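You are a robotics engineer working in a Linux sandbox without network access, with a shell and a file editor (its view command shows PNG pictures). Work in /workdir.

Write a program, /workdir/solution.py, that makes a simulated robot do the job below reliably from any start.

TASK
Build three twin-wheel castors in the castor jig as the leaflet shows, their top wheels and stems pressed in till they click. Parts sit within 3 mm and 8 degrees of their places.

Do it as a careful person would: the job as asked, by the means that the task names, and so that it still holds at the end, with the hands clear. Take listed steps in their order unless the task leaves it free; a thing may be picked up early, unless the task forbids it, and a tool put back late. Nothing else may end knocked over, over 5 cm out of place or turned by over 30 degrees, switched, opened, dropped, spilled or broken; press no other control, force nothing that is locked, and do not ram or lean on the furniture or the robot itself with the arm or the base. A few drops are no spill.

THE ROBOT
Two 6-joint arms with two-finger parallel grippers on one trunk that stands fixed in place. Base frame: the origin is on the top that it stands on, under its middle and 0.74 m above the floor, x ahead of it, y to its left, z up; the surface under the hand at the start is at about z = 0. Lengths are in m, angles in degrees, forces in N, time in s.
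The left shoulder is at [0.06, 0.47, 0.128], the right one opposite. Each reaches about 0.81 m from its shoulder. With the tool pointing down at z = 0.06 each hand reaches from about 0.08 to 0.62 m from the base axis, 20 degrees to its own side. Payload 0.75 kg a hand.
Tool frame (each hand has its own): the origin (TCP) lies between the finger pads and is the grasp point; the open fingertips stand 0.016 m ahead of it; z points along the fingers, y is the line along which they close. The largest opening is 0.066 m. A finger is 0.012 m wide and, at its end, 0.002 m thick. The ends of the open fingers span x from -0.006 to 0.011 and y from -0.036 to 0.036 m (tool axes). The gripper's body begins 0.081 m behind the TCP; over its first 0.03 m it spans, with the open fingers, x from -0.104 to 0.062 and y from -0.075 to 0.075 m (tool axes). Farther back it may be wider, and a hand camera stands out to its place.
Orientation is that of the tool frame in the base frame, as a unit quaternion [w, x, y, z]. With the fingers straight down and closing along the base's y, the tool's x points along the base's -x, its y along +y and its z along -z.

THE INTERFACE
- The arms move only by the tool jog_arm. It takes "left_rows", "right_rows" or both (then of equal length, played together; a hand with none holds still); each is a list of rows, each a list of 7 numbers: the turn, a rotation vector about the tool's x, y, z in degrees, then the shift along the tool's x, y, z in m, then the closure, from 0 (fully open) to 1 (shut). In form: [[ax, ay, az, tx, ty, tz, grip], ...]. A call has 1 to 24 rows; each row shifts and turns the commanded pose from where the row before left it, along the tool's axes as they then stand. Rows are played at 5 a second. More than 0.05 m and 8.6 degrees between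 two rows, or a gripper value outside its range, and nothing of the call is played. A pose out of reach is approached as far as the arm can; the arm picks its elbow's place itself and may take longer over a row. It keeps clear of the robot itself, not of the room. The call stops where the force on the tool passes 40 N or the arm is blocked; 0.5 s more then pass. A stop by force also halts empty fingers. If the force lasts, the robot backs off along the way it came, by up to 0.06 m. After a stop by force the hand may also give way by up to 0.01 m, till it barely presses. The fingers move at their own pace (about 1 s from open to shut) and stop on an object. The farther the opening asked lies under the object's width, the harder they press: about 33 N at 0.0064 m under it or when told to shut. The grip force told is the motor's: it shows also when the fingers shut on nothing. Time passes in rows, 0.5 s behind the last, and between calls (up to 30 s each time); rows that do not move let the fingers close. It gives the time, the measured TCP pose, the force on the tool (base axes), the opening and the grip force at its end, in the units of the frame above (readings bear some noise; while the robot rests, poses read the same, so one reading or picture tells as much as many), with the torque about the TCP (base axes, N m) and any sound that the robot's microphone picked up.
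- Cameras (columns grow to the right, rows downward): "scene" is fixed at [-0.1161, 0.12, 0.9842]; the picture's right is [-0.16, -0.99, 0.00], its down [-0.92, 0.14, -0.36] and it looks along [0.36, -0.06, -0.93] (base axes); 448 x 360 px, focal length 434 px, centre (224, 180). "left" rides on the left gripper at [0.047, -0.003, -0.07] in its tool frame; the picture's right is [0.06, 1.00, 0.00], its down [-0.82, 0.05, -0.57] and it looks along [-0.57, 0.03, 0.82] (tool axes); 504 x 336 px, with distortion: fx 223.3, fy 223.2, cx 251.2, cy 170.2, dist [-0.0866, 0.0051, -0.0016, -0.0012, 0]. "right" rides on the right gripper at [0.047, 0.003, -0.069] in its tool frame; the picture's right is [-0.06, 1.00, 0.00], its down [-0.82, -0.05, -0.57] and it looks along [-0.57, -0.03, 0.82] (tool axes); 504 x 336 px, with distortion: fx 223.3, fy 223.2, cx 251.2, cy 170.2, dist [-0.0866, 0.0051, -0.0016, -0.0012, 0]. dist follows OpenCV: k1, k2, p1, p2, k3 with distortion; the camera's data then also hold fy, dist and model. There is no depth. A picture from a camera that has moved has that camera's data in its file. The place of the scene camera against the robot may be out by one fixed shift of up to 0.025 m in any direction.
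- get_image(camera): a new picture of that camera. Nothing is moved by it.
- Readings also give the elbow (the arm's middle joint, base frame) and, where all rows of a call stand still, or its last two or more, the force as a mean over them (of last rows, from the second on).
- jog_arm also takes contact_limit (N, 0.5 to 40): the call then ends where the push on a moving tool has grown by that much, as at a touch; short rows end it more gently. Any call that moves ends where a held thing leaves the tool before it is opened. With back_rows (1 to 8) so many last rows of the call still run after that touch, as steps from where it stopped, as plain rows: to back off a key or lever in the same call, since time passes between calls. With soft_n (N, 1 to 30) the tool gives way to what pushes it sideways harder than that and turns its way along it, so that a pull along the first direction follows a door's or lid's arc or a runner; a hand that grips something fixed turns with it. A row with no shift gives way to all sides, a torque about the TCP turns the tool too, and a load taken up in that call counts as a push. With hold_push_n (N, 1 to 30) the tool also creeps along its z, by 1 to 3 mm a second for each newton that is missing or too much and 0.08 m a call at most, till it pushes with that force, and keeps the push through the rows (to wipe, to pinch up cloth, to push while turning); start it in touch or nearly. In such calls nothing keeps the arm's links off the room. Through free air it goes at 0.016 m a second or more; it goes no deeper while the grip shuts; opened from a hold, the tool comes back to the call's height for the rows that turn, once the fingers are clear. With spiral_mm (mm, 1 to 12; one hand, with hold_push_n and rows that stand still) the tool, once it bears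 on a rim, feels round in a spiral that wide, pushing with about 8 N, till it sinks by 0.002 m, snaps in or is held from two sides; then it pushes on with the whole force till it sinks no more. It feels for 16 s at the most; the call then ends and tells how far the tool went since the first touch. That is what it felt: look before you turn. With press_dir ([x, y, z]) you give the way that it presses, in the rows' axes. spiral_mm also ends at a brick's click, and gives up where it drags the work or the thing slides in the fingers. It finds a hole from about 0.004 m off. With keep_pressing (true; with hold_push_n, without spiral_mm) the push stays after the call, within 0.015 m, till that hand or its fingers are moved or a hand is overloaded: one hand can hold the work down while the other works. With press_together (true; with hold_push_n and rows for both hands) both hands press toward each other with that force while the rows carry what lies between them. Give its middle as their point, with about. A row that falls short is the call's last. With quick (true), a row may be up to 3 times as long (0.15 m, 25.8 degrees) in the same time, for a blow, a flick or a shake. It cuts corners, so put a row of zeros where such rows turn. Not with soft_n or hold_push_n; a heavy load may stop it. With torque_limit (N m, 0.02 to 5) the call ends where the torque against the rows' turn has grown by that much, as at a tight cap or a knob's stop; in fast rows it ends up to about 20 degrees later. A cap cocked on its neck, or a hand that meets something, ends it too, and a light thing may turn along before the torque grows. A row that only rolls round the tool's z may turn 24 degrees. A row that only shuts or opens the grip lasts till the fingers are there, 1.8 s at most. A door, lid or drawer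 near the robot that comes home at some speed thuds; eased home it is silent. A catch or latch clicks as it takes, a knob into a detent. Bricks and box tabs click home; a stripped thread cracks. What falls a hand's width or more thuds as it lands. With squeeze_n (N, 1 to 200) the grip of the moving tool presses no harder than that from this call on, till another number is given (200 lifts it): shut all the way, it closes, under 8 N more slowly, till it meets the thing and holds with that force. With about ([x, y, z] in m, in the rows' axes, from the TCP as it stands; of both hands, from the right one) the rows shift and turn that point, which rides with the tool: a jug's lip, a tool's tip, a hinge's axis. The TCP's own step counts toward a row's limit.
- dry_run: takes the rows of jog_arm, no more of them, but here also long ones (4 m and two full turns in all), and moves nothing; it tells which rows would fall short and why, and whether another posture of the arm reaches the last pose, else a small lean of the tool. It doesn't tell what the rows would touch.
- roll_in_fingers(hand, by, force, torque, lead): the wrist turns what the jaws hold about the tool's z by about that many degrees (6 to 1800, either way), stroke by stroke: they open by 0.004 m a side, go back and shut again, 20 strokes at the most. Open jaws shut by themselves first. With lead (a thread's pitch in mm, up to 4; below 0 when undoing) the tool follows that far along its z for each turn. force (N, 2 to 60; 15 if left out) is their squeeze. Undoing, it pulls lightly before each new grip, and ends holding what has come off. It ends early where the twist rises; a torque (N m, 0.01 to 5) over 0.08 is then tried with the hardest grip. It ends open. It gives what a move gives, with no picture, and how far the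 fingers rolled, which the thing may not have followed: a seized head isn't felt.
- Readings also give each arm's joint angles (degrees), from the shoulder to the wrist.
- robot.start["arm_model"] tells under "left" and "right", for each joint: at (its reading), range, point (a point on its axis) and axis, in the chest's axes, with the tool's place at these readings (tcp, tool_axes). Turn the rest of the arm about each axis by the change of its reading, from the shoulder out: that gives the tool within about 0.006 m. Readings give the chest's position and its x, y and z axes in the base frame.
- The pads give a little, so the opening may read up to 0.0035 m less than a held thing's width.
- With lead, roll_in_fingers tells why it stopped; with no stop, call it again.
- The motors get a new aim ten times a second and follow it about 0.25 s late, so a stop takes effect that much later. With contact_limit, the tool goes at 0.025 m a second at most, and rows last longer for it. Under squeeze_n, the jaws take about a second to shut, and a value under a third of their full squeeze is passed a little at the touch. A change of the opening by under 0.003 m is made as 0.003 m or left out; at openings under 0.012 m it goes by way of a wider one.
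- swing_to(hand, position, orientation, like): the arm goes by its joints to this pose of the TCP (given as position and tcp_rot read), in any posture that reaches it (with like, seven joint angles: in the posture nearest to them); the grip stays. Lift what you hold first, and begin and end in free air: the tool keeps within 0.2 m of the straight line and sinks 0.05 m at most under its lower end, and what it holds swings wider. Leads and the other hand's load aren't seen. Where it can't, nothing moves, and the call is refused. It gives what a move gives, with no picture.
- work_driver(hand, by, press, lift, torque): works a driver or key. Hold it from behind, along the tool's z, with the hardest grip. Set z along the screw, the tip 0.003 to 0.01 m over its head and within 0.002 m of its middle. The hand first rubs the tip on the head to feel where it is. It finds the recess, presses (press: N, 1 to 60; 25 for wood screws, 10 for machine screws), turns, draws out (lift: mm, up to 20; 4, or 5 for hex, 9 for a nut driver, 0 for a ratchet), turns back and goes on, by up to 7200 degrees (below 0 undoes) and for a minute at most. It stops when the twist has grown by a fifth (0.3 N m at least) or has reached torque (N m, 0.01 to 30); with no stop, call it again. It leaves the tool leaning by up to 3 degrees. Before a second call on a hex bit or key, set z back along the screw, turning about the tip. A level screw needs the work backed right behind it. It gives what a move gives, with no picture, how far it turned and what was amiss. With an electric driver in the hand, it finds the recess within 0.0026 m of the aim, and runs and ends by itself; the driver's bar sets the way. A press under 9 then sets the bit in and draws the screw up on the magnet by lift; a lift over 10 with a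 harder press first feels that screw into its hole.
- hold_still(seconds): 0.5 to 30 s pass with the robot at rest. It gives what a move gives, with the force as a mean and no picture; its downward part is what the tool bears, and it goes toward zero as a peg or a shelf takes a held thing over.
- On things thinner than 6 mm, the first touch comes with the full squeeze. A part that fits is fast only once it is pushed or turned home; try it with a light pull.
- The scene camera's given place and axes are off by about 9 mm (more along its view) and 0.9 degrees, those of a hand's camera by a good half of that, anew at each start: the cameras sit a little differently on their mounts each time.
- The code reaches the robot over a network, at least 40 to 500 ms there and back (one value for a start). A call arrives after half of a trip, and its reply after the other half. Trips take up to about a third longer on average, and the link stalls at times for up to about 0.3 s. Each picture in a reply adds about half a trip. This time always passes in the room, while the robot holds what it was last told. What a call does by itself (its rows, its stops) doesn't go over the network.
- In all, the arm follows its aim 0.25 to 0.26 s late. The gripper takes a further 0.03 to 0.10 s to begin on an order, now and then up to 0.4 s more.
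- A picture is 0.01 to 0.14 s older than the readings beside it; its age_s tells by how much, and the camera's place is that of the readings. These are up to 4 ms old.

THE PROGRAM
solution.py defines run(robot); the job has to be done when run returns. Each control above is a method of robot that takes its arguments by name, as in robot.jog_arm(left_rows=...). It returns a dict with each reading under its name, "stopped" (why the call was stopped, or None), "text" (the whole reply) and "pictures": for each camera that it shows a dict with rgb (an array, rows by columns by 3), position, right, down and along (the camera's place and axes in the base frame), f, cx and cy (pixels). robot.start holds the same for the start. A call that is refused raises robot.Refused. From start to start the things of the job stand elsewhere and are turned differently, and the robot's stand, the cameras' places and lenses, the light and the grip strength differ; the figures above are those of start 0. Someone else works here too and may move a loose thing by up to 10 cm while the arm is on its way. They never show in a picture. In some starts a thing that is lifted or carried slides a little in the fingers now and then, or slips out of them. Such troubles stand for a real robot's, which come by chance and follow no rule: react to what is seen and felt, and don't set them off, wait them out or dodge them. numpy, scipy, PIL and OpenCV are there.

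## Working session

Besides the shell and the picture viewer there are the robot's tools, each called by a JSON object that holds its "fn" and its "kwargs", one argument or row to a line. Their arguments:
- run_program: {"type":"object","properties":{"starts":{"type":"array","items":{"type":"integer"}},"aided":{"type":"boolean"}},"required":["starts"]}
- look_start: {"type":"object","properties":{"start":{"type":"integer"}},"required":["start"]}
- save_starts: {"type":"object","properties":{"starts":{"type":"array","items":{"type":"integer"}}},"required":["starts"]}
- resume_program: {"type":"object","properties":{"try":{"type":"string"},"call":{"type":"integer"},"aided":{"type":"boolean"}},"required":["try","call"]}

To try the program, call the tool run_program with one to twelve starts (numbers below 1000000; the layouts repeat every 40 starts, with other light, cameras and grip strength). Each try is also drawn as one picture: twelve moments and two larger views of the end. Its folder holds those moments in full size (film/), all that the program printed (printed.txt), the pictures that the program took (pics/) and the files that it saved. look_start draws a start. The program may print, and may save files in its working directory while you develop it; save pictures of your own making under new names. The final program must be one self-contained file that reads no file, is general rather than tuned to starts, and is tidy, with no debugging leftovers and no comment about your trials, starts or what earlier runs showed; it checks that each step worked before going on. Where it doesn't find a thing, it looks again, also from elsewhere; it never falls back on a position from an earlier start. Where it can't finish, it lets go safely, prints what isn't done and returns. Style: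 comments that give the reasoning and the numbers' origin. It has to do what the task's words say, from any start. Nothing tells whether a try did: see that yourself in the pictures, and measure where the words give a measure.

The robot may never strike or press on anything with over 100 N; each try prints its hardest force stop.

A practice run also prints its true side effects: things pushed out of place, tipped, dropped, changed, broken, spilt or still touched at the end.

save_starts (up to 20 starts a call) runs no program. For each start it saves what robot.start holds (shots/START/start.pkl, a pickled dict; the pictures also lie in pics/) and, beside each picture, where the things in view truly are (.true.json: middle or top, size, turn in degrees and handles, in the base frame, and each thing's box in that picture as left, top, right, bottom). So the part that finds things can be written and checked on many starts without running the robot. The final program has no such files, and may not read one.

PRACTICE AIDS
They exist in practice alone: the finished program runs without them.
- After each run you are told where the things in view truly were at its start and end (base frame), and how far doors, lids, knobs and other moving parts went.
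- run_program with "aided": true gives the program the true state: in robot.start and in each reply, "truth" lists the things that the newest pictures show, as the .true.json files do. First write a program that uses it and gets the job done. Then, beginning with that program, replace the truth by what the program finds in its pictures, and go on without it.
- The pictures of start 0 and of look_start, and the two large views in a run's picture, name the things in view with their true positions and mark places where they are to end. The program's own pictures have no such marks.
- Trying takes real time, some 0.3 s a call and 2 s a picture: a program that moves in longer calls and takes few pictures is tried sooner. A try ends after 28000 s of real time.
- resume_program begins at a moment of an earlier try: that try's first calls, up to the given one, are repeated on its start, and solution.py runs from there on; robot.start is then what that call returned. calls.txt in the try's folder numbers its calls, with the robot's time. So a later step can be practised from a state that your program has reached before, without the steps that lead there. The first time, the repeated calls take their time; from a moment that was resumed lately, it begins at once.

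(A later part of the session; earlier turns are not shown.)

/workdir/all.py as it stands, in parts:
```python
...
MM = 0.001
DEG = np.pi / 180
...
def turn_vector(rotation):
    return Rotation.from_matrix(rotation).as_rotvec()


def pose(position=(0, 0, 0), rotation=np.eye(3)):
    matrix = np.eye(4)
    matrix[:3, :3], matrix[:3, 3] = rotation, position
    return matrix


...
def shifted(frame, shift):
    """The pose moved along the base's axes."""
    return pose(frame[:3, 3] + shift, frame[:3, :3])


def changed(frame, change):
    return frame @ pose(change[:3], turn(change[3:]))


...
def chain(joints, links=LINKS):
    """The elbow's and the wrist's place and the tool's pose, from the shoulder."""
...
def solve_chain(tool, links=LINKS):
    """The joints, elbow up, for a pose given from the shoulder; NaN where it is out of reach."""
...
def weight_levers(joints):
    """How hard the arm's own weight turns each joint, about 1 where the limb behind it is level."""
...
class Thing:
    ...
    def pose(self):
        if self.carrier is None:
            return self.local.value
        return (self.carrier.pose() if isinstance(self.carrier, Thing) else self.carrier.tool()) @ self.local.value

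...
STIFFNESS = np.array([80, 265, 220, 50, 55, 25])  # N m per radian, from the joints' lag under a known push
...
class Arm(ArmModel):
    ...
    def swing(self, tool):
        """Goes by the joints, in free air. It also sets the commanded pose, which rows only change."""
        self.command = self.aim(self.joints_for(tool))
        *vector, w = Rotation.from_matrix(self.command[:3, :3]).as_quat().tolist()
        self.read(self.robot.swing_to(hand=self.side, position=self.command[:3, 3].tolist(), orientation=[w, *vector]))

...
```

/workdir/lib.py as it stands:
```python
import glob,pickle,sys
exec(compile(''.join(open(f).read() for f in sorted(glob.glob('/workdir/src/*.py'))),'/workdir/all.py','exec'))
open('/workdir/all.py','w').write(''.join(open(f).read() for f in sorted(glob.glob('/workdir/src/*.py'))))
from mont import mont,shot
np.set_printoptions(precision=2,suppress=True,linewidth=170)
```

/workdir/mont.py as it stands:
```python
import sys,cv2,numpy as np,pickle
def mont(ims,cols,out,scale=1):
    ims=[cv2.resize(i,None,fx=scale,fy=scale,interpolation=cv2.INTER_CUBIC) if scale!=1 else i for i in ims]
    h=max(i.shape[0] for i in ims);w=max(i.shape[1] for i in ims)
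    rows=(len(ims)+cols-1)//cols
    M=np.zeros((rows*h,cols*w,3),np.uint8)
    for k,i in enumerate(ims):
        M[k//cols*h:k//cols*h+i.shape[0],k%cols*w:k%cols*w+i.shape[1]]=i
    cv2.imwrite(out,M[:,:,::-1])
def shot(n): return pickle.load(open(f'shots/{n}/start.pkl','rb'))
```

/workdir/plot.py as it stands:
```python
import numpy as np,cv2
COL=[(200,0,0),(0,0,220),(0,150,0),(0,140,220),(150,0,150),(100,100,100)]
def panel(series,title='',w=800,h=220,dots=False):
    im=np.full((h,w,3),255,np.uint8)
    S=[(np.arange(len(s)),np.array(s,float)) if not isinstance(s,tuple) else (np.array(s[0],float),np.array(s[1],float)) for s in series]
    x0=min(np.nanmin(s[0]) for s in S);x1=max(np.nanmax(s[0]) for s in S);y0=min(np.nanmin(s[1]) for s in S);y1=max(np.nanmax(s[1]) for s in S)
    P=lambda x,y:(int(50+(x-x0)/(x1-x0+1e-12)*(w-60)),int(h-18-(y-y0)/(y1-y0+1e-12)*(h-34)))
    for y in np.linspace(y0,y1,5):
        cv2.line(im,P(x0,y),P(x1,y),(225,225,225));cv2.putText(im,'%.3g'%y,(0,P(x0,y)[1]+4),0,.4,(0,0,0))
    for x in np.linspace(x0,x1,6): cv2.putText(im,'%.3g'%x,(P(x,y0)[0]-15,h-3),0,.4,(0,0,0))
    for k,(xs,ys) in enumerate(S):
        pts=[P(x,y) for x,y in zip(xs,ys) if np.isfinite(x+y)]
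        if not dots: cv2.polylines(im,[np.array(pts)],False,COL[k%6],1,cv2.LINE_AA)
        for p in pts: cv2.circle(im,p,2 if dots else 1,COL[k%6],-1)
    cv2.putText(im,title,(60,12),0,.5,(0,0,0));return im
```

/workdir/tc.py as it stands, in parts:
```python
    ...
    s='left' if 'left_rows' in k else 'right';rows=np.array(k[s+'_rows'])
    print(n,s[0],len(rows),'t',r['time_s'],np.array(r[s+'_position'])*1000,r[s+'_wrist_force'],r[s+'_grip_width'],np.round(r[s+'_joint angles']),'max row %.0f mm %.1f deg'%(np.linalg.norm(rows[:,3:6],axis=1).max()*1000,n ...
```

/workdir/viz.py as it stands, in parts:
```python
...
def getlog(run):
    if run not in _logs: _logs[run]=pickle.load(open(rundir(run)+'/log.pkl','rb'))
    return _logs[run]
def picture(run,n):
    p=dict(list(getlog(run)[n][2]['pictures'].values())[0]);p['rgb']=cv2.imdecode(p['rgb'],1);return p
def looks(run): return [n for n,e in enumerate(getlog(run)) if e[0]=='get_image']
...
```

View /workdir/v/a.png

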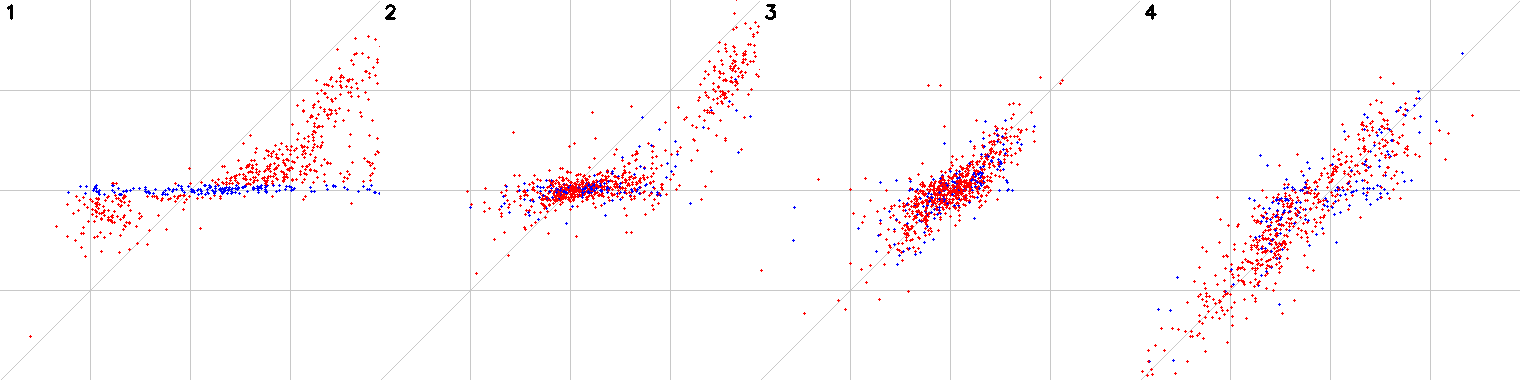

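```bash
cd /workdir && cat > k4.py <<'E'
from lib import *
D=[m for m in pickle.load(open('k1.pkl','rb')) if m['push']==0 and m['q'][2]>33*DEG and not m['held']]
mad=lambda e:1.48*np.median(np.abs(e))
def rob(A,y):
    w=np.ones(len(y))
    for _ in range(8): c=np.linalg.lstsq(A*w[:,None],y*w,rcond=None)[0];e=y-A@c;w=1/np.sqrt(1+(e/.15)**2)
    return c,e
for j in (1,2,3,4):
    P=[(a,b) for a,b in zip(D,D[1:]) if a['run']==b['run'] and b['n']==a['n']+1]
    dq=np.array([(b['q']-b['q0'])/DEG for a,b in P]);dc=np.array([(b['c']-b['c0'])/DEG for a,b in P]);lag=np.array([(b['c0']-b['q0'])/DEG for a,b in P]);pd=np.array([(a['q']-a['q0'])/DEG for a,b in P])
    A=np.c_[np.ones(len(P)),dc[:,j],lag[:,j],np.tanh(pd[:,j]/.1),np.tanh(dc[:,j]/.1)];c,e=rob(A,dq[:,j]);print(j,len(P),c,'%.3f'%mad(e))
    dq=np.array([(b['q']-b['q0'])/DEG for b in D]);dc=np.array([(b['c']-b['c0'])/DEG for b in D]);lag=np.array([(b['c0']-b['q0'])/DEG for b in D]);n=np.array([b['n'] for b in D])
    A=np.c_[np.ones(len(D)),dc[:,1:5],lag[:,1:5],np.delete(dq[:,1:5],j-1,1)];c,e=rob(A,dq[:,j]);print('   all',c,'%.3f'%mad(e),'early %.3f late %.3f'%(mad(e[n<150]),mad(e[n>350])))
for m in [m for m in D if m['run'].endswith('start21') and m['side']=='right'][:36]: print(m['n'],m['moving'].ljust(6),'dq',((m['q']-m['q0'])/DEG)[1:5],'lag',((m['c']-m['q'])/DEG)[1:5])
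E
python k4.py
```

```text
1 396 [ 0.11  0.86  0.12  0.29 -0.42] 0.322
   all [ 0.19  0.55  0.07  0.02 -0.25  0.17  0.05  0.03  0.05 -0.42 -0.03 -0.  ] 0.220 early 0.222 late 0.239
2 396 [ 0.06  0.96  0.13 -0.01 -0.28] 0.096
   all [ 0.08  0.02  0.71  0.04  0.23  0.    0.16  0.07  0.12 -0.03 -0.05 -0.26] 0.100 early 0.094 late 0.097
3 396 [-0.01  0.88  0.39 -0.01 -0.07] 0.157
   all [ 0.01  0.    0.07  0.65  0.08  0.01  0.02  0.47  0.05 -0.01 -0.09 -0.08] 0.153 early 0.129 late 0.178
4 396 [-0.01  0.95  0.41  0.03 -0.08] 0.255
   all [ 0.08 -0.06  0.39  0.17  0.88 -0.02  0.22  0.27  0.56  0.03 -0.67 -0.2 ] 0.214 early 0.202 late 0.221
39 134    dq [ 0.82 -0.   -0.23 -0.28] lag [-0.47 -0.44 -0.06 -0.3 ]
122 134    dq [ 1.59 -0.12 -0.18 -1.44] lag [-0.43 -0.58  0.24  0.13]
124 134    dq [0.13 0.1  0.26 0.23] lag [-0.47 -0.66  0.08  0.36]
150 34     dq [-0.1   0.13 -0.2   0.14] lag [-1.13 -0.33 -0.05  0.39]
151 1345   dq [ 1.81  0.06  0.28 -1.27] lag [-0.36 -0.39 -0.05  0.29]
153 34     dq [ 0.06  0.06 -0.41  0.23] lag [-0.43 -0.44  0.23  0.35]
154 34     dq [ 0.05  0.02  0.4  -0.06] lag [-0.47 -0.47  0.13  0.16]
199 134    dq [ 1.24  0.17  0.23 -1.28] lag [-0.28 -0.72 -0.12  0.17]
201 134    dq [ 0.36 -0.04 -0.39  0.19] lag [-0.64 -0.67  0.14 -0.12]
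202 134    dq [-0.18 -0.07  0.23 -0.03] lag [-2.14 -0.58  0.22 -0.19]
246 1234   dq [ 1.65  0.8  -0.1  -2.56] lag [-0.24  0.03  0.27 -0.27]
268 1234   dq [ 2.04  1.09 -0.04 -2.9 ] lag [-0.24 -0.03 -0.23 -0.12]
294 1234   dq [ 1.16  0.84 -0.32 -2.54] lag [-0.44  0.2  -0.18 -0.17]
296 134    dq [ 0.37 -0.02  0.03  0.89] lag [-0.61  0.22  0.1  -0.42]
297 134    dq [-0.1   0.13 -0.1  -0.54] lag [-1.88  0.1   0.14 -0.31]
298 134    dq [-0.09 -0.01  0.04 -0.07] lag [-1.89  0.11 -0.09 -0.38]
323 0134   dq [ 1.36 -0.07 -0.14 -0.51] lag [-0.12 -0.3   0.05 -0.09]
340 1345   dq [ 1.66  0.07 -0.15 -1.85] lag [ 0.14 -0.99 -0.17  0.07]
341 01345  dq [ 2.58 -0.02 -1.24 -0.71] lag [-0.2  -0.97 -0.22 -0.03]
369 134    dq [ 1.4  -0.03  0.36 -1.07] lag [-0.3  -0.61  0.   -0.  ]
387 1234   dq [ 1.06  0.85 -0.19 -1.81] lag [-0.43  0.23 -0.21 -0.37]
388 134    dq [ 1.84  0.46 -0.26 -0.74] lag [-0.35 -0.23  0.05 -0.04]
389 134    dq [-0.21 -0.05  0.07 -0.56] lag [-1.69 -0.19  0.11 -0.11]
416 134    dq [ 1.12  0.01 -0.27 -0.95] lag [-0.2  -0.64 -0.07  0.23]
418 34     dq [ 0.   -0.04 -0.15  0.34] lag [-0.19 -0.6   0.24  0.27]
438 234    dq [-0.09  2.32 -0.17 -2.75] lag [-1.33 -0.1  -0.42 -0.37]
439 134    dq [ 1.33  0.21 -0.19 -0.85] lag [-0.26 -0.32 -0.05 -0.29]
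440 134    dq [ 0.17  0.02 -0.05 -0.08] lag [-0.48 -0.34  0.13 -0.55]
441 34     dq [-0.01  0.    0.08 -0.58] lag [-0.47 -0.34 -0.06 -0.11]
```

```bash
cd /workdir && cat > k5.py <<'E'
from viz import *
for d in ('024_start21','024_start3','023_start9'):
  log=getlog(d)
  for s in('left','right'):
    sh=np.array([.06,.47 if s=='left' else -.47,.128]);E=[];F=[]
    for n,(name,k,r) in enumerate(log):
        if name!='jog_arm' or s+'_rows' not in k: continue
        w,*v=r[s+'_tcp_rot'];T=shifted(pose(r[s+'_position'],Rotation.from_quat([*v,w]).as_matrix()),-sh);q=solve_chain(T)/DEG
        a=np.delete(r[s+'_joint angles'],2)*([1]*6 if s=='right' else [-1,1,1,-1,1,-1])-[0,90,0,0,0,0];E.append(q-a)
        U=chain(a*DEG)[2];F.append(np.r_[(T-U)[:3,3]/MM,turn_vector(T[:3,:3]@U[:3,:3].T)/DEG])
    print(d,s,np.mean(E,0),np.std(E,0),'| pose',np.mean(F,0),np.std(F,0))
log=getlog('024_start21');print([log[n][2]['left_tcp_rot'] for n in range(386,392) if log[n][0]=='jog_arm'],[log[n][2]['left_joint angles'] for n in range(386,392) if log[n][0]=='jog_arm'])
n=looks('024_start21')[30];print({k:v for k,v in picture('024_start21',n).items() if k!='rgb'})
E
python k5.py
```

```text
024_start21 left [ -0.01  11.21 -11.18   0.01  -0.07  -0.04] [0.04 0.05 0.09 0.06 0.09 0.07] | pose [ 28.22 -31.19 -29.43  -0.03  -0.02   0.03] [14.97 13.29 23.5   0.06  0.06  0.06]
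024_start21 right [  0.01  11.21 -11.2   -0.03  -0.05   0.07] [0.04 0.05 0.07 0.06 0.07 0.08] | pose [ 29.64  41.26 -21.96   0.02  -0.04  -0.05] [12.29 10.55 16.21  0.07  0.05  0.06]
024_start3 left [  0.    11.22 -11.2    0.01  -0.05  -0.05] [0.04 0.05 0.07 0.06 0.08 0.07] | pose [ 29.08 -35.48 -29.66  -0.02  -0.02   0.05] [13.   13.55 15.86  0.07  0.06  0.06]
024_start3 right [  0.01  11.21 -11.19  -0.02  -0.06   0.06] [0.05 0.08 0.15 0.07 0.11 0.08] | pose [ 25.94  39.96 -26.69   0.02  -0.03  -0.05] [11.84 10.66 18.77  0.07  0.06  0.07]
023_start9 left [ -0.    11.22 -11.2    0.01  -0.04  -0.06] [0.04 0.05 0.07 0.06 0.07 0.08] | pose [ 21.28 -45.04 -21.72  -0.02  -0.02   0.05] [13.65 13.37 16.37  0.06  0.06  0.07]
023_start9 right [  0.    11.22 -11.2   -0.02  -0.04   0.06] [0.05 0.05 0.06 0.07 0.08 0.08] | pose [ 18.08  46.39 -15.96   0.01  -0.02  -0.05] [14.98 13.73 20.91  0.07  0.05  0.06]
[[0.037, 0.01, 0.999, 0.007], [0.037, 0.01, 0.999, 0.007], [0.037, 0.01, 0.999, 0.007], [0.037, 0.01, 0.999, 0.007]] [[-9.1, -27.9, 0.0, 101.4, -0.1, 102.2, -10.3], [-9.1, -27.9, 0.0, 101.4, -0.1, 102.2, -10.3], [-9.1, -27.9, 0.0, 101.4, -0.1, 102.2, -10.3], [-9.1, -27.9, 0.0, 101.4, -0.1, 102.2, -10.3]]
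{'position': array([0.27, 0.01, 0.15]), 'right': array([ 0.85,  0.53, -0.  ]), 'down': array([ 0.42, -0.67,  0.62]), 'along': array([ 0.33, -0.52, -0.79]), 'f': 223.3, 'cx': 251.2, 'cy': 170.2, 'fy': 223.2, 'dist': array([-0.09,  0.01, -0.  , -0.  ,  0.  ]), 'model': 'radial', 'age_s': 0.109}
```

```bash
cd /workdir && cat > k6.py <<'E'
from viz import *
from plot import panel
ims=[]
for d,s in (('024_start21','right'),('024_start3','left')):
    log=getlog(d);sh=np.array([.06,.47 if s=='left' else -.47,.128]);J=lambda T:solve_chain(shifted(T,-sh));E=[];N=[];G=[]
    for n,(name,k,r) in enumerate(log):
        if not(name=='swing_to' and k['hand']==s or s+'_rows' in k): continue
        w,*v=r[s+'_tcp_rot'];T=pose(r[s+'_position'],Rotation.from_quat([*v,w]).as_matrix())
        if name=='swing_to': w,*v=k['orientation'];C=pose(k['position'],Rotation.from_quat([*v,w]).as_matrix());continue
        for row in k[s+'_rows']: C=changed(C,np.r_[row[3:6],np.array(row[:3])*DEG])
        if r['stopped']: C=T
        q=J(T);U=chain(q)[2];Jac=np.stack([np.r_[(chain(q+e)[2]-U)[:3,3],turn_vector(chain(q+e)[2][:3,:3]@U[:3,:3].T)]/1e-6 for e in np.eye(6)*1e-6],1)
        tau=-Jac.T@np.r_[r[s+'_wrist_force'],r[s+'_torque']]
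        C2=shifted(chain(q+tau/STIFFNESS-np.array([0,.15+.92*weight_levers(q)[1],.55,0,0,0])*DEG)[2],sh)
        E.append(np.r_[(C2-C)[:3,3]/MM,turn_vector(C2[:3,:3]@C[:3,:3].T)/DEG]);N.append(n);G.append(np.r_[tau,(J(C)-q)/DEG])
    E=np.array(E);G=np.array(G)
    ims+=[panel(E[:,:3].T,d+' pos',750,200),panel(E[:,3:].T,'rot base',750,200),panel([G[:,4],G[:,10]],'tau4 lag4',750,200),panel([G[:,3],G[:,9]],'tau3 lag3',750,200)]
mont(ims,2,'v/a.png')
E
python k6.py
```

```text
(no output)
```

View /workdir/v/a.png

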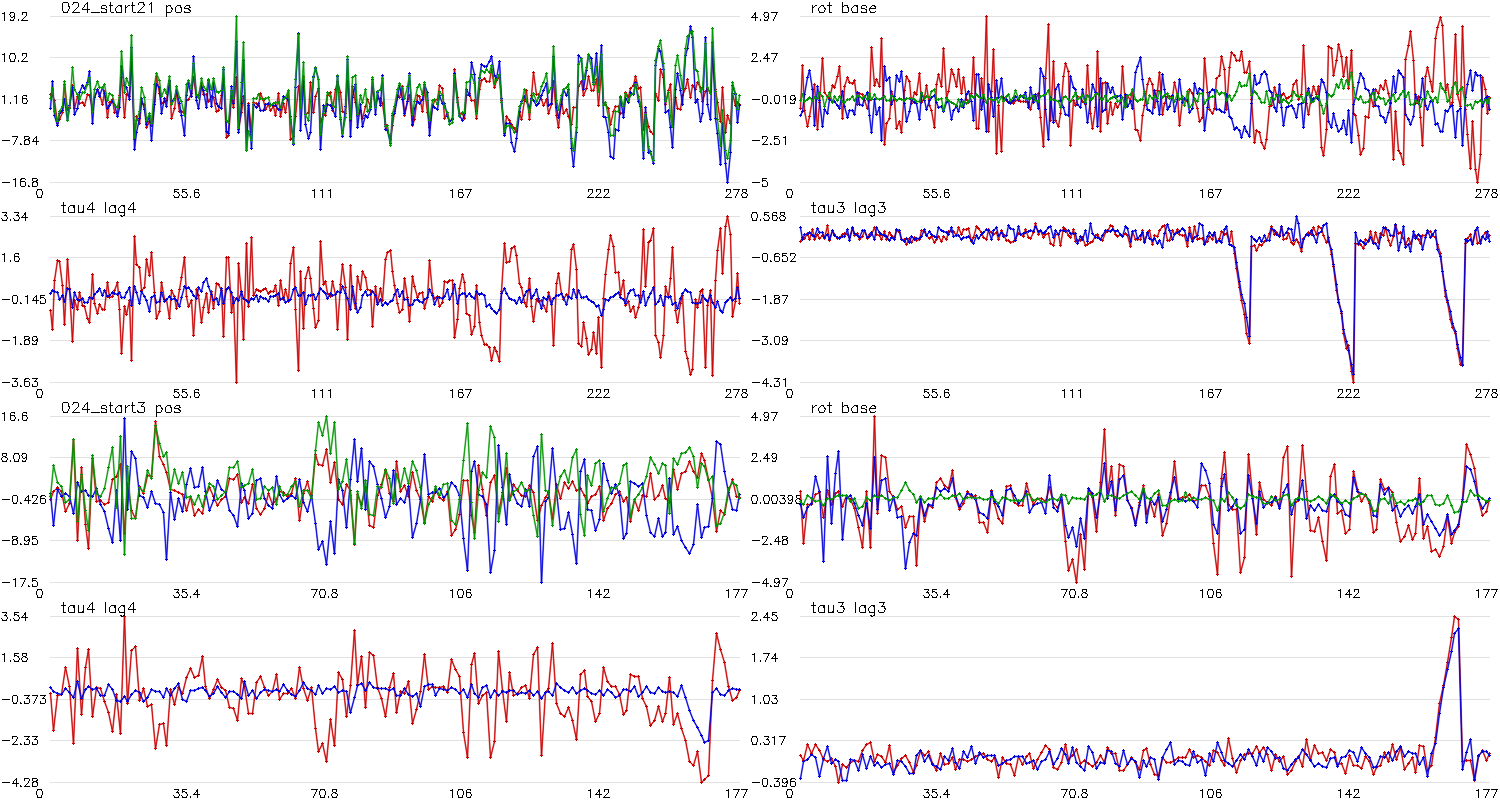

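```bash
cd /workdir && wc -l src/*.py && cat mk.sh rs.sh sm.sh pp.sh ed.py && cat f1.py
```

```text
   69 src/a_geometry.py
  106 src/b_shapes.py
  149 src/c_parts.py
  162 src/d_view.py
   96 src/e_filter.py
  102 src/f_kinematics.py
  323 src/g_world.py
  146 src/h_arm.py
  198 src/i_planner.py
  362 src/j_job.py
 1713 total
#!/bin/bash
cat src/*.py devtail.py $1 > solution.py; python -m py_compile solution.py
#!/bin/bash
# rs.sh RUNDIR CALL [extra.py]: build a solution that resumes from a checkpoint
(sed -n '/^def go/,$p' f1.py; sed "s/RUN/$1/; s/CALL/$2/g" ${3:-r1.py}) > _r.py; ./mk.sh _r.py
#!/bin/bash
# short summary: plans are folded into one line
for r in "$@"; do for d in runs/$r*; do echo "## $d"; grep -v '^$' $d/printed.txt | grep -v '^    \|^  look\|^CHECK' | sed -E 's/^== plan (...)[a-z ]*\[.*\] (.)[a-z]* (.)[a-z]* ([0-9?]+) .*call ([0-9]+)/\1:\3\4>\2@\5/; s/^DONE.*sim ([0-9]+)/✓/; s/Setback: the //' | grep -v "^/nix\|File \"/nix\|scipy" | cut -c1-120 | tr '\n' ' '; echo; done; done
#!/bin/bash
# pp.sh RUN from to
grep -v '^$' $(ls -d runs/$1*|head -1)/printed.txt | awk -v a=$2 -v b=$3 '($1=="steer"||$1=="look"){n=$2} n>=a&&n<=b' | grep -v CHECK | sed -E 's/ +/ /g; s/\[ /[/g; s/steer //' | cut -c1-140
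def sub(p,a,b):
    p='/workdir/src/'+[f for f in __import__('os').listdir('/workdir/src') if f.startswith(p+'_')][0] if len(p)==1 else p
    s=open(p).read();assert a in s,(p,a);open(p,'w').write(s.replace(a,b,1))
def main(robot):
    t0=time.time()
    job=Job(robot);job.begin()
    go(job,t0)
def go(job,t0):
    _a=Job.add_part
    def add(self,kind,castors):
        n=len(self.arms[0].robot.log)-1+getattr(self,'base',0)
        checkpoint(self,str(n));r=_a(self,kind,castors)
        if r: print('DONE',kind.name,'real %.0f cpu %.0f sim %.0f'%(time.time()-t0,time.process_time(),max(a.reply['time_s'] for a in self.arms)))
        return r
    Job.add_part=add
    try: job.build()
    except Setback as s: print('GIVING UP',s)
    checkpoint(job,'end');job.finish()
    print('\n'*3000)
```

```bash
cd /workdir && cat src/a_*.py src/b_*.py src/c_*.py src/d_*.py
```

```text
import itertools

import cv2
import numpy as np
from scipy.ndimage import gaussian_filter1d
from scipy.spatial import ConvexHull
from scipy.spatial.transform import Rotation

MM = 0.001
DEG = np.pi / 180
X, Y, Z = np.eye(3)


# ---------------------------------------------------------------------------------------------
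# Poses are 4 x 4 matrices. A small change of a pose is (shift, rotation vector) in its own axes.
# ---------------------------------------------------------------------------------------------

def turn(vector):
    return cv2.Rodrigues(np.asarray(vector, float))[0]


def turn_vector(rotation):
    return Rotation.from_matrix(rotation).as_rotvec()


def pose(position=(0, 0, 0), rotation=np.eye(3)):
    matrix = np.eye(4)
    matrix[:3, :3], matrix[:3, 3] = rotation, position
    return matrix


def inverse(frame):
    return pose(-frame[:3, 3] @ frame[:3, :3], frame[:3, :3].T)


def apply(frame, points):
    return np.asarray(points) @ frame[:3, :3].T + frame[:3, 3]


def shifted(frame, shift):
    """The pose moved along the base's axes."""
    return pose(frame[:3, 3] + shift, frame[:3, :3])


def changed(frame, change):
    return frame @ pose(change[:3], turn(change[3:]))


def change_between(first, second):
    step = inverse(first) @ second
    return np.r_[step[:3, 3], turn_vector(step[:3, :3])]


def unit(vectors):
    return vectors / (np.linalg.norm(vectors, axis=-1, keepdims=True) + 1e-12)


def heading(vector):
    return np.arctan2(vector[1], vector[0])


def wrapped(angle):
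    return (angle + np.pi) % (2 * np.pi) - np.pi


def turn_onto(first, second):
    """The shortest rotation that takes one unit vector to another."""
    axis = np.cross(first, second)
    return turn(unit(axis) * np.arctan2(np.linalg.norm(axis), first @ second))


# ---------------------------------------------------------------------------------------------
# Shapes: the edges by which a thing is measured in a picture, and the solids by which it hides.
# ---------------------------------------------------------------------------------------------

# Materials, which are also the kinds of edges. An edge may as well be merely BRIGHT inside, or EITHER brighter or darker.
BLUE, BRASS, DARK, PALE, BRIGHT, EITHER, WOOD = range(7)


class Shape:
    """Built from sizes in mm, kept in m.

    Polished steel looks like the table wherever it mirrors the table. Of a `polished` shape only
    the faces count that mirror the room above, which lies along its -x.
    """

    def __init__(self, polished=False):
        self.polished = polished
        # A row of `edges`: point, tangent, the normals of the two faces that meet there,
        # the kind as an outline, the kind as a crease (-1: not used), the length it stands for.
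        self.edges = np.zeros((0, 15))
        self.tubes = []
        self.solids = []
        self.corners = []

    def _add(self, points, tangents, face_a, face_b, outline, crease, length):
        columns = np.broadcast_arrays(points * MM, tangents, face_a, face_b, [outline, crease, length * MM])
        self.edges = np.vstack([self.edges, np.hstack(columns)])

    def line(self, start, end, face_a, face_b, count, outline=-1, crease=-1):
        start, end = np.array(start, float), np.array(end, float)
        along = (np.arange(count)[:, None] + .75) / (count + .5)
        self._add(start + along * (end - start), unit(end - start), face_a, face_b, outline, crease,
                  np.linalg.norm(end - start) / count)

    def circle(self, radius, z, slopes, outline=-1, crease=-1, centre=(0, 0)):
        """`slopes`: where the two faces look, in degrees (0 outward, 90 up, 180 inward)."""
        out = self.spokes(int(12 + 1.5 * radius))
        faces = [out * np.cos(slope * DEG) + Z * np.sin(slope * DEG) for slope in slopes]
        self._add(out * radius + [*centre, z], np.cross(Z, out), *faces, outline, crease, 2 * np.pi * radius / len(out))

    def lathe(self, profile, outline):
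        """A convex body turned round the z axis; `profile` holds (radius, z) from the bottom up."""
        sides = list(zip(profile, profile[1:]))
        slopes = [-90] + [np.arctan2(low[0] - high[0], high[1] - low[1]) / DEG for low, high in sides] + [90]
        for (radius, z), *pair in zip(profile, slopes, slopes[1:]):
            self.circle(radius, z, pair, outline)
        for (radius, bottom), (next_radius, top) in sides:
            if radius == next_radius and top - bottom > 5:  # a tube's outline depends on where it is seen from
                self.tubes.append((radius * MM, np.arange(bottom + 1.5, top - 1, 2) * MM, outline))
        self.solid(np.vstack([self.spokes(20) * radius + Z * z for radius, z in profile]))

    def solid(self, corners):
        corners = np.array(corners, float) * MM
        self.corners.append(corners)
        self.solids.append(np.unique(ConvexHull(corners).equations.round(7), axis=0))

    def prism(self, polygon, bottom, top):
        self.solid([(x, y, z) for x, y in polygon for z in (bottom, top)])

    @staticmethod
    def spokes(count):
        angles = np.arange(count) * 2 * np.pi / count
        return np.stack([np.cos(angles), np.sin(angles), 0 * angles], 1)

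    def edges_seen_from(self, eye):
        """Points, tangents, outward directions, kinds (-1: not to be seen) and lengths."""
        points, tangents, face_a, face_b, rest = np.split(self.edges, 5, axis=1)
        sight = unit(eye - points)

        def shows(face):
            facing = (sight * face).sum(1)
            return (facing > 0) & ((2 * facing * face[:, 0] < sight[:, 0]) | (not self.polished))

        sees_a, sees_b = shows(face_a), shows(face_b)
        kinds = np.where(sees_a & sees_b, rest[:, 1], np.where(sees_a | sees_b, rest[:, 0], -1))
        seen, other = np.where(sees_a[:, None], [face_a, face_b], [face_b, face_a])
        outward = other - seen * (seen * other).sum(1, keepdims=True)
        rows = [np.c_[points, tangents, outward, kinds, rest[:, 2]]]
        for radius, heights, kind in self.tubes:
            middle, half_width = heading(eye), np.arccos(min(1, radius / (np.hypot(*eye[:2]) + 1e-9)))
            if self.polished:
                middle, half_width = np.pi + wrapped(middle - np.pi) / 2, np.pi / 4
            for angle in (middle - half_width, middle + half_width):
                out = np.array([np.cos(angle), np.sin(angle), 0])
                rows.append([[*(out * radius + Z * z), *Z, *out, kind if half_width > .3 else -1, heights[1] - heights[0]]
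                             for z in heights])
        rows = np.vstack(rows)
        return rows[:, :3], rows[:, 3:6], rows[:, 6:9], rows[:, 9].astype(int), rows[:, 10]

    def hides(self, eye, points, margin):
        """Which lines of sight pass through a solid that is `margin` larger on all sides."""
        hidden = np.zeros(len(points), bool)
        for faces in self.solids:
            at_eye = faces[:, :3] @ eye + faces[:, 3] - margin
            slope = (points - eye) @ faces[:, :3].T + 1e-12
            crossing = -at_eye / slope
            enters = np.where(slope < 0, crossing, 0).max(1)
            leaves = np.where(slope > 0, crossing, 1).min(1)
            hidden |= np.maximum(enters, 0) < np.minimum(leaves, 1)
        return hidden

    def distances(self, points):
        """From each point to the nearest solid: below zero inside, and a little short off a corner."""
        return np.min([(points @ faces[:, :3].T + faces[:, 3]).max(1) for faces in self.solids], axis=0)


# ---------------------------------------------------------------------------------------------
# The things of the job. Their sizes (mm) are measured from close pictures of the parts.
# ---------------------------------------------------------------------------------------------

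NESTS = np.array([85, 0, -85]) * MM  # along the jig's y, from the robot's left to its right
PLATE_TOP = 11.8 * MM
PIN_TOP = 41.8 * MM                  # above the axle wheel's foot


def outline_of(polygon):
    """Each side of a counter-clockwise polygon as start, end and outward normal."""
    return [(a, b, unit(np.array([b[1] - a[1], a[0] - b[0], 0]))) for a, b in zip(polygon, polygon[1:] + polygon[:1])]


def rectangle(x_range, y_range):
    return [(x_range[i], y_range[j]) for i, j in ((0, 0), (1, 0), (1, 1), (0, 1))]


def wheel_shape(height, recess, pin=False):
    shape = Shape()
    shape.lathe([(23.5, 0), (24.85, 1.4), (24.85, height - .85), (24, height)], BLUE)
    shape.circle(recess, height, (90, 180), EITHER, EITHER)
    if pin:
        shape.lathe([(3.9, 13), (3.9, 40.6), (2.7, PIN_TOP / MM)], EITHER)
    return shape


def bush_shape():
    shape = Shape()
    shape.lathe([(6.85, .4), (6.85, 15), (5.5, 16.4)], BRASS)
    shape.circle(4.5, 16.4, (90, 180), EITHER, EITHER)
    return shape


def yoke_shape():
    """The origin is under the middle of the bore, and the socket looks along -x."""
    shape, top = Shape(), 15.9
    arc = [(27.8 * np.cos(angle * DEG), 27.8 * np.sin(angle * DEG)) for angle in range(180, 271, 15)]
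    polygon = [(-37.7, 27.3), (-37.8, 8.8), (-26.9, 7.25), *arc, (7.1, -26.7), (12.9, -.15), (11.3, 8.1), (1.8, 27.35)]
    sides = outline_of(polygon)
    for start, end, normal in sides:
        count = int(np.hypot(*np.subtract(end, start)) / 2.4)
        shape.line((*start, top), (*end, top), Z, normal, count, DARK)
        shape.line((*start, .5), (*end, .5), -Z, normal, count, DARK)
    for corner in (0, 1, 10, 13):
        shape.line((*polygon[corner], 0), (*polygon[corner], top), sides[corner - 1][2], sides[corner][2], 6, DARK)
    shape.circle(7.5, top, (90, 180), EITHER, EITHER)
    shape.prism(polygon[2:], 0, top)
    shape.prism(polygon[:3] + polygon[-1:], 0, top)
    return shape


def stem_shape():
    """The origin is the middle, and z points to the plain end, which goes into the socket."""
    shape = Shape(polished=True)
    shape.lathe([(3.5, -20.6), (5.25, -18.85), (5.25, .65)], PALE)
    shape.lathe([(8, .65), (8, 2.7)], EITHER)
    shape.lathe([(4.75, 2.7), (4.75, 18.85), (3, 20.6)], PALE)
    return shape


def stem_ends():
    """Between the fingers a stem mirrors the hand. Its far end and the near end's chamfer stay bright."""
    shape = Shape()
    for end in (-1, 1):
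        for radius, z, *faces in ((4.5, 19.2, -X, end * Z), (5.05, 18.9, -X, -end * Z), (3.2, 20.9, unit(end * Z - .2 * X), X)):
            shape.line((-radius, -2.6, end * z), (-radius, 2.6, end * z), *faces, 5, BRIGHT)
    return shape


def jig_shape():
    """The origin is on the table under the middle nest, and the posts stand towards -x."""
    shape, top, plate = Shape(), 11.6, rectangle((-49.8, 39.65), (-139.7, 139.7))
    for start, end, normal in outline_of(plate):
        count = int(np.hypot(*np.subtract(end, start)) / 3.5)
        shape.line((*start, top), (*end, top), Z, normal, count, PALE, PALE)
        shape.line((*start, .7), (*end, .7), -Z, normal, count // 2, EITHER)
    shape.prism(plate, 0, top)
    for y in NESTS / MM:
        shape.circle(29.9, 17.9, (90, 0), EITHER, EITHER, (0, y))
        shape.circle(27.15, 17.9, (90, 180), EITHER, EITHER, (0, y))
        shape.circle(29.9, top, (-90, 0), EITHER, -1, (0, y))
        shape.circle(25.7, top, (-90, 180), EITHER, -1, (0, y))
        for y_range in ((y + 5.8, y + 7.6), (y + 28.6, y + 32)):
            post = rectangle((-37.8, -31.5), y_range)
            sides = outline_of(post)
            for corner in range(4):
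                shape.line((*post[corner], 14), (*post[corner], 31), sides[corner - 1][2], sides[corner][2], 6, EITHER)
            shape.prism(post, top, 36)
    return shape


def leaflet_shape():
    """A card that leans back on a prop. The origin is the middle of its foot, and it faces -x."""
    shape, face = Shape(), unit(np.array([-265, 0, 135]))
    shape.line((0, -210, 0), (0, 210, 0), face, -Z, 50, PALE)
    for y in (-210, 210):
        shape.line((0, y, 0), (45, y, 88), face, unit(np.sign(y) * Y - 9 * face), 15, PALE)
    shape.solid([(x, y, z) for x, z in ((0, 0), (135, 265), (193, 0)) for y in (-210, 210)])
    return shape


def finger_shape(side):
    """A wedge in the tool's axes, as it stands when shut, with the slide that carries it."""
    shape, mirror = Shape(), np.array([1, side, 1])

    def corner(behind_tip, camera_side, outer):
        return mirror * [8.2 + .21 * behind_tip if camera_side else -1.8 - .353 * behind_tip,
                         2 + .42 * behind_tip if outer else .1 * behind_tip, 16 - behind_tip]

    shape.line(corner(0, 0, 0), corner(46, 0, 0), -side * Y, -X, 30, DARK)
    shape.line(corner(0, 1, 0), corner(0, 0, 0), -side * Y, Z, 6, DARK)
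    shape.line(corner(0, 1, 1), corner(26, 1, 1), X, mirror * [0, .8, .6], 20, DARK, DARK)
    shape.solid([corner(*choice) for choice in itertools.product((0, 85), (0, 1), (0, 1))])
    shape.solid([mirror * choice for choice in itertools.product((0, 20), (14, 38), (-27, -60))])
    return shape


def robot_furniture():
    """The camera's mast and the two arms' feet."""
    shape = Shape()
    for x, y, radius, top in [(0, 0, 55, 30), (0, 0, 28, 600)] + [(60, y, *size) for y in (-470, 470) for size in ((115, 25), (80, 200))]:
        shape.prism(Shape.spokes(12)[:, :2] * radius + [x, y], 0, top)
    return shape


class Kind:
    """`rests`: the poses in which it may be met, up to a turn about the vertical."""

    def __init__(self, name, shape, colour, rests=(), symmetric=False, when_held=None):
        self.when_held = when_held or shape
        self.name, self.shape, self.colour, self.rests, self.symmetric = name, shape, colour, rests, symmetric
        corners = np.vstack(shape.corners)
        self.corners, self.height = corners, corners[:, 2].max()
        self.middle = (corners.min(0) + corners.max(0)) / 2
        self.radius = np.linalg.norm(corners - self.middle, axis=1).max()


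IN_RACK = pose(Z * 21.4 * MM, turn(Y * 90 * DEG))
AXLE_WHEEL = Kind("axle wheel", wheel_shape(14.8, 21, pin=True), BLUE, [pose()], True)
SNAP_WHEEL = Kind("top wheel", wheel_shape(14.2, 21.9), BLUE, [pose()], True)
BUSH = Kind("bush", bush_shape(), BRASS, [pose()], True)
YOKE = Kind("yoke", yoke_shape(), DARK, [pose()])
STEM = Kind("stem", stem_shape(), PALE, [IN_RACK], True, stem_ends())
JIG = Kind("jig", jig_shape(), PALE)
LEAFLET = Kind("leaflet", leaflet_shape(), PALE)
FINGERS = {side: Kind("finger", finger_shape(side), DARK) for side in (-1, 1)}


# ---------------------------------------------------------------------------------------------
# Pictures
# ---------------------------------------------------------------------------------------------

def widened(mask, pixels):
    """A mask grown by so many pixels, or shrunk if they are negative."""
    disc = cv2.getStructuringElement(cv2.MORPH_ELLIPSE, (2 * abs(pixels) + 1,) * 2)
    return (cv2.dilate if pixels > 0 else cv2.erode)(mask.astype(np.uint8), disc) > 0


def centroid(mask):
    moments = cv2.moments(mask.astype(np.uint8))
    return np.array([moments["m10"], moments["m01"]]) / max(moments["m00"], 1)


class View:
    """A picture with its lens. Points are given in the camera's frame (right, down, along)."""

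    def __init__(self, picture):
        self.size = np.array(picture["rgb"].shape[1::-1])
        self.focal = np.array([picture["f"], picture["fy"]])
        self.centre = np.array([picture["cx"], picture["cy"]])
        self.distortion = np.array(picture["dist"], float)
        self.rgb = self.balanced(np.asarray(picture["rgb"], np.float32))
        red, green, blue = cv2.GaussianBlur(self.rgb, (0, 0), .6).transpose(2, 0, 1)
        self.materials = np.select([blue > 1.4 * red + 10, (blue < .38 * red) & (red > 45),
                                    (blue > .75 * red) & (green < 88), blue > .78 * red, red < 40],
                                   [BLUE, BRASS, DARK, PALE, DARK], WOOD).astype(np.uint8)

    @staticmethod
    def balanced(rgb):
        """Takes out the light's and the camera's cast by bringing the table's wood to one colour."""
        sample = rgb[::3, ::3].reshape(-1, 3)
        red, _, blue = sample.T
        wood = sample[(blue < .75 * red) & (blue > .3 * red) & (red > 60)]
        return rgb * np.float32([160, 126, 93] / np.median(wood, axis=0)) if len(wood) > 100 else rgb

    def pixels(self, points):
        k1, k2, p1, p2, k3 = self.distortion
        flat = points[..., :2] / np.maximum(points[..., 2:], 1e-4)
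        x, y = flat[..., 0], flat[..., 1]
        r2 = np.minimum(x * x + y * y, 4)  # beyond the picture's corners the polynomial means nothing
        radial = 1 + r2 * (k1 + r2 * (k2 + r2 * k3))
        skew = np.stack([2 * p1 * x * y + p2 * (r2 + 2 * x * x), p1 * (r2 + 2 * y * y) + 2 * p2 * x * y], -1)
        return (flat * radial[..., None] + skew * (r2 < 4)[..., None]) * self.focal + self.centre

    def rays(self, pixels):
        rays = np.concatenate([(pixels - self.centre) / self.focal, np.ones_like(pixels[..., :1])], -1)
        for _ in range(12):
            rays[..., :2] += (pixels - self.pixels(rays)) / self.focal
        return rays

    def contains(self, pixels, margin):
        return ((pixels > margin) & (pixels < self.size - 1 - margin)).all(-1)

    def silhouette(self, shape, placed, grow=0):
        """The pixels that a shape covers when it stands at `placed`, widened by `grow` pixels."""
        mask = np.zeros(self.materials.shape, np.uint8)
        for corners in shape.corners:
            corners = apply(placed, corners)
            corners = corners[corners[:, 2] > .003]
            if len(corners) > 2:  # straight edges bend in the picture, so each is drawn in pieces
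                hull = corners[cv2.convexHull(np.float32(corners[:, :2] / corners[:, 2:]), returnPoints=False)[:, 0]]
                pieces = np.linspace(hull, np.roll(hull, -1, axis=0), 8, endpoint=False, axis=1).reshape(-1, 3)
                cv2.fillPoly(mask, [np.int32(self.pixels(pieces).clip(-4000, 4000) * 16)], 1, shift=4)
        return widened(mask, grow)

    def colours(self, pixels):
        pixels = pixels.astype(np.float32)
        return cv2.remap(self.rgb, pixels[..., 0], pixels[..., 1], cv2.INTER_LINEAR, borderMode=cv2.BORDER_REPLICATE)

    def find_edges(self, pixels, normals, kinds, reach):
        """How far along each normal the nearest strong edge of its kind lies (px), and its strength."""
        steps = np.arange(-reach - 2.5, reach + 2.6, .5)
        across = pixels[:, None] + steps[:, None] * normals[:, None]
        along = normals[:, None, ::-1] * [1, -1]
        red, green, blue = sum(self.colours(across + side * along) for side in (-1, 0, 1)).transpose(2, 0, 1) / 3
        # For each kind a mix of colours that rises outwards. Light and shade hardly change it on one side of the edge.
        mixes = [red - .5 * blue, blue - .25 * red, .6 * abs(red - .9 * blue) + .4 * green, red - 1.65 * blue, -blue, green]
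        slope = gaussian_filter1d(np.choose(kinds[:, None], mixes), 1.3, axis=1, order=1) * 2
        slope[kinds == EITHER] = abs(slope[kinds == EITHER])
        before, here, after, steps = slope[:, 4:-6], slope[:, 5:-5], slope[:, 6:-4], steps[5:-5]
        score = here * (here >= before) * (here > after) * np.exp(-.7 * (steps / reach) ** 2)
        best = np.arange(len(pixels)), score.argmax(1)
        bend = np.minimum(before[best] - 2 * here[best] + after[best], -1e-6)
        offset = steps[best[1]] + np.clip(.25 * (before[best] - after[best]) / bend, -.5, .5)
        return offset, np.where(score[best] > 0, here[best], 0)


class Fit:
    """Lays a shape's edges on those in a picture, from a guessed pose with a known covariance.

    `blockers` are (shape, pose) of what may hide it. Edges under the height `doubtful_below` count only
    against wood, for on steel they run into their own mirror image. Afterwards `support` is the share
    of the outline that has an edge under it, `length` how much outline could be seen (px), and
    `information` and `pull` are the normal equations for the change of the guess.
    """

    def __init__(self, view, shape, guess, covariance, blockers, start=None, doubtful_below=-np.inf):
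        self.view, self.shape, self.blockers, self.doubtful_below = view, shape, blockers, doubtful_below
        self.placed = guess if start is None else start
        self.change = change_between(guess, self.placed)
        self.support = self.length = self.surprise = self.detail = 0
        reach, fine_rounds = None, 0
        while fine_rounds < 3:
            pixels, normals, kinds, slopes, lengths = self.edges(fine=reach is not None and reach < 4)
            if len(pixels) < 6:
                self.support = self.length = 0
                return
            if reach is None:
                reach = np.clip(2.5 * np.sqrt(np.percentile(((slopes @ covariance) * slopes).sum(1), 90)), 2.5, 25)
            offsets, strengths = view.find_edges(pixels, normals, kinds, reach)
            sure = kinds != EITHER
            # Points nearer together than 4 px tell the same; an edge under 7 grey levels a pixel may be grain.
            weights = np.minimum(1, lengths / 4) * strengths ** 2 / (strengths ** 2 + 7 ** 2) * np.where(sure, 1, .3)
            self.weigh(slopes, offsets, weights / (1 + (offsets * 3.5 / reach) ** 2), sure)
            solved = np.linalg.solve(np.eye(6) + self.information @ covariance, self.pull)
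            self.change = covariance @ solved
            self.placed, self.surprise = changed(guess, self.change), self.change @ solved
            self.length = lengths[sure].sum()
            met = abs(offsets) < 1 + .25 * MM * np.linalg.norm(slopes[:, :3], axis=1)
            self.support = lengths[sure & met & (strengths > 3)].sum() / (self.length + 1e-9)
            self.detail = strengths[~sure & met].sum() / (np.count_nonzero(~sure) + 1)
            reach = max(2, .6 * reach)
            fine_rounds += reach == 2

    def merit(self):
        return self.support - self.surprise / 100

    def edges(self, fine):
        """The edge points in sight: pixel, outward normal, kind, motion along the normal with the pose, length."""
        rotation = self.placed[:3, :3]
        points, tangents, outward, kinds, lengths = self.shape.edges_seen_from(inverse(self.placed)[:3, 3])
        seen = apply(self.placed, points)
        keep = np.flatnonzero((kinds >= 0) & (fine | (kinds != EITHER)) & (seen[:, 2] > .01)
                              & self.view.contains(self.view.pixels(seen), 4))
        for shape, placed, margin in [(self.shape, self.placed, -.2 * MM)] + [(*b, 1.2 * MM) for b in self.blockers]:
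            back = inverse(placed)
            keep = keep[~shape.hides(back[:3, 3], apply(back, seen[keep]), margin)]
        pixels = self.view.pixels(seen[keep])
        motion = np.stack([(self.view.pixels(seen[keep] + 1e-6 * axis) - pixels) / 1e-6 for axis in rotation.T], -1)
        along, out = (np.einsum("nij,nj->ni", motion, vectors[keep]) for vectors in (tangents, outward))
        normals = unit(along[:, ::-1] * [1, -1])
        normals *= np.sign((normals * out).sum(1))[:, None]
        slopes = np.einsum("ni,nij->nj", normals, motion)
        columns, rows = np.rint(pixels + 4 * normals).astype(int).T
        clear = (points[keep, 2] > self.doubtful_below) | (self.view.materials[rows, columns] == WOOD)
        return [column[clear] for column in (pixels, normals, kinds[keep], np.c_[slopes, np.cross(points[keep], slopes)],
                                             np.linalg.norm(along, axis=1) * lengths[keep])]

    def weigh(self, slopes, offsets, weights, sure):
        """Neighbouring points err alike, so all count as 30 at the most. Blur and an error of size move
        the whole outline in or out; that is a seventh unknown, which is eliminated here."""
        scale = np.linalg.norm(slopes[:, :3], axis=1)  # px per m
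        weights = weights / (1 + weights.sum() / 30) / (.3 ** 2 + (.1 * MM * scale) ** 2)
        rows = np.c_[slopes, offsets + slopes @ self.change, sure]
        normal = rows.T @ (rows * weights[:, None])
        normal[7, 7] += 1 / (.25 ** 2 + (.08 * MM * scale.mean()) ** 2)
        normal -= np.outer(normal[7], normal[7]) / normal[7, 7]
        self.information, self.pull = normal[:6, :6], normal[:6, 6]
```

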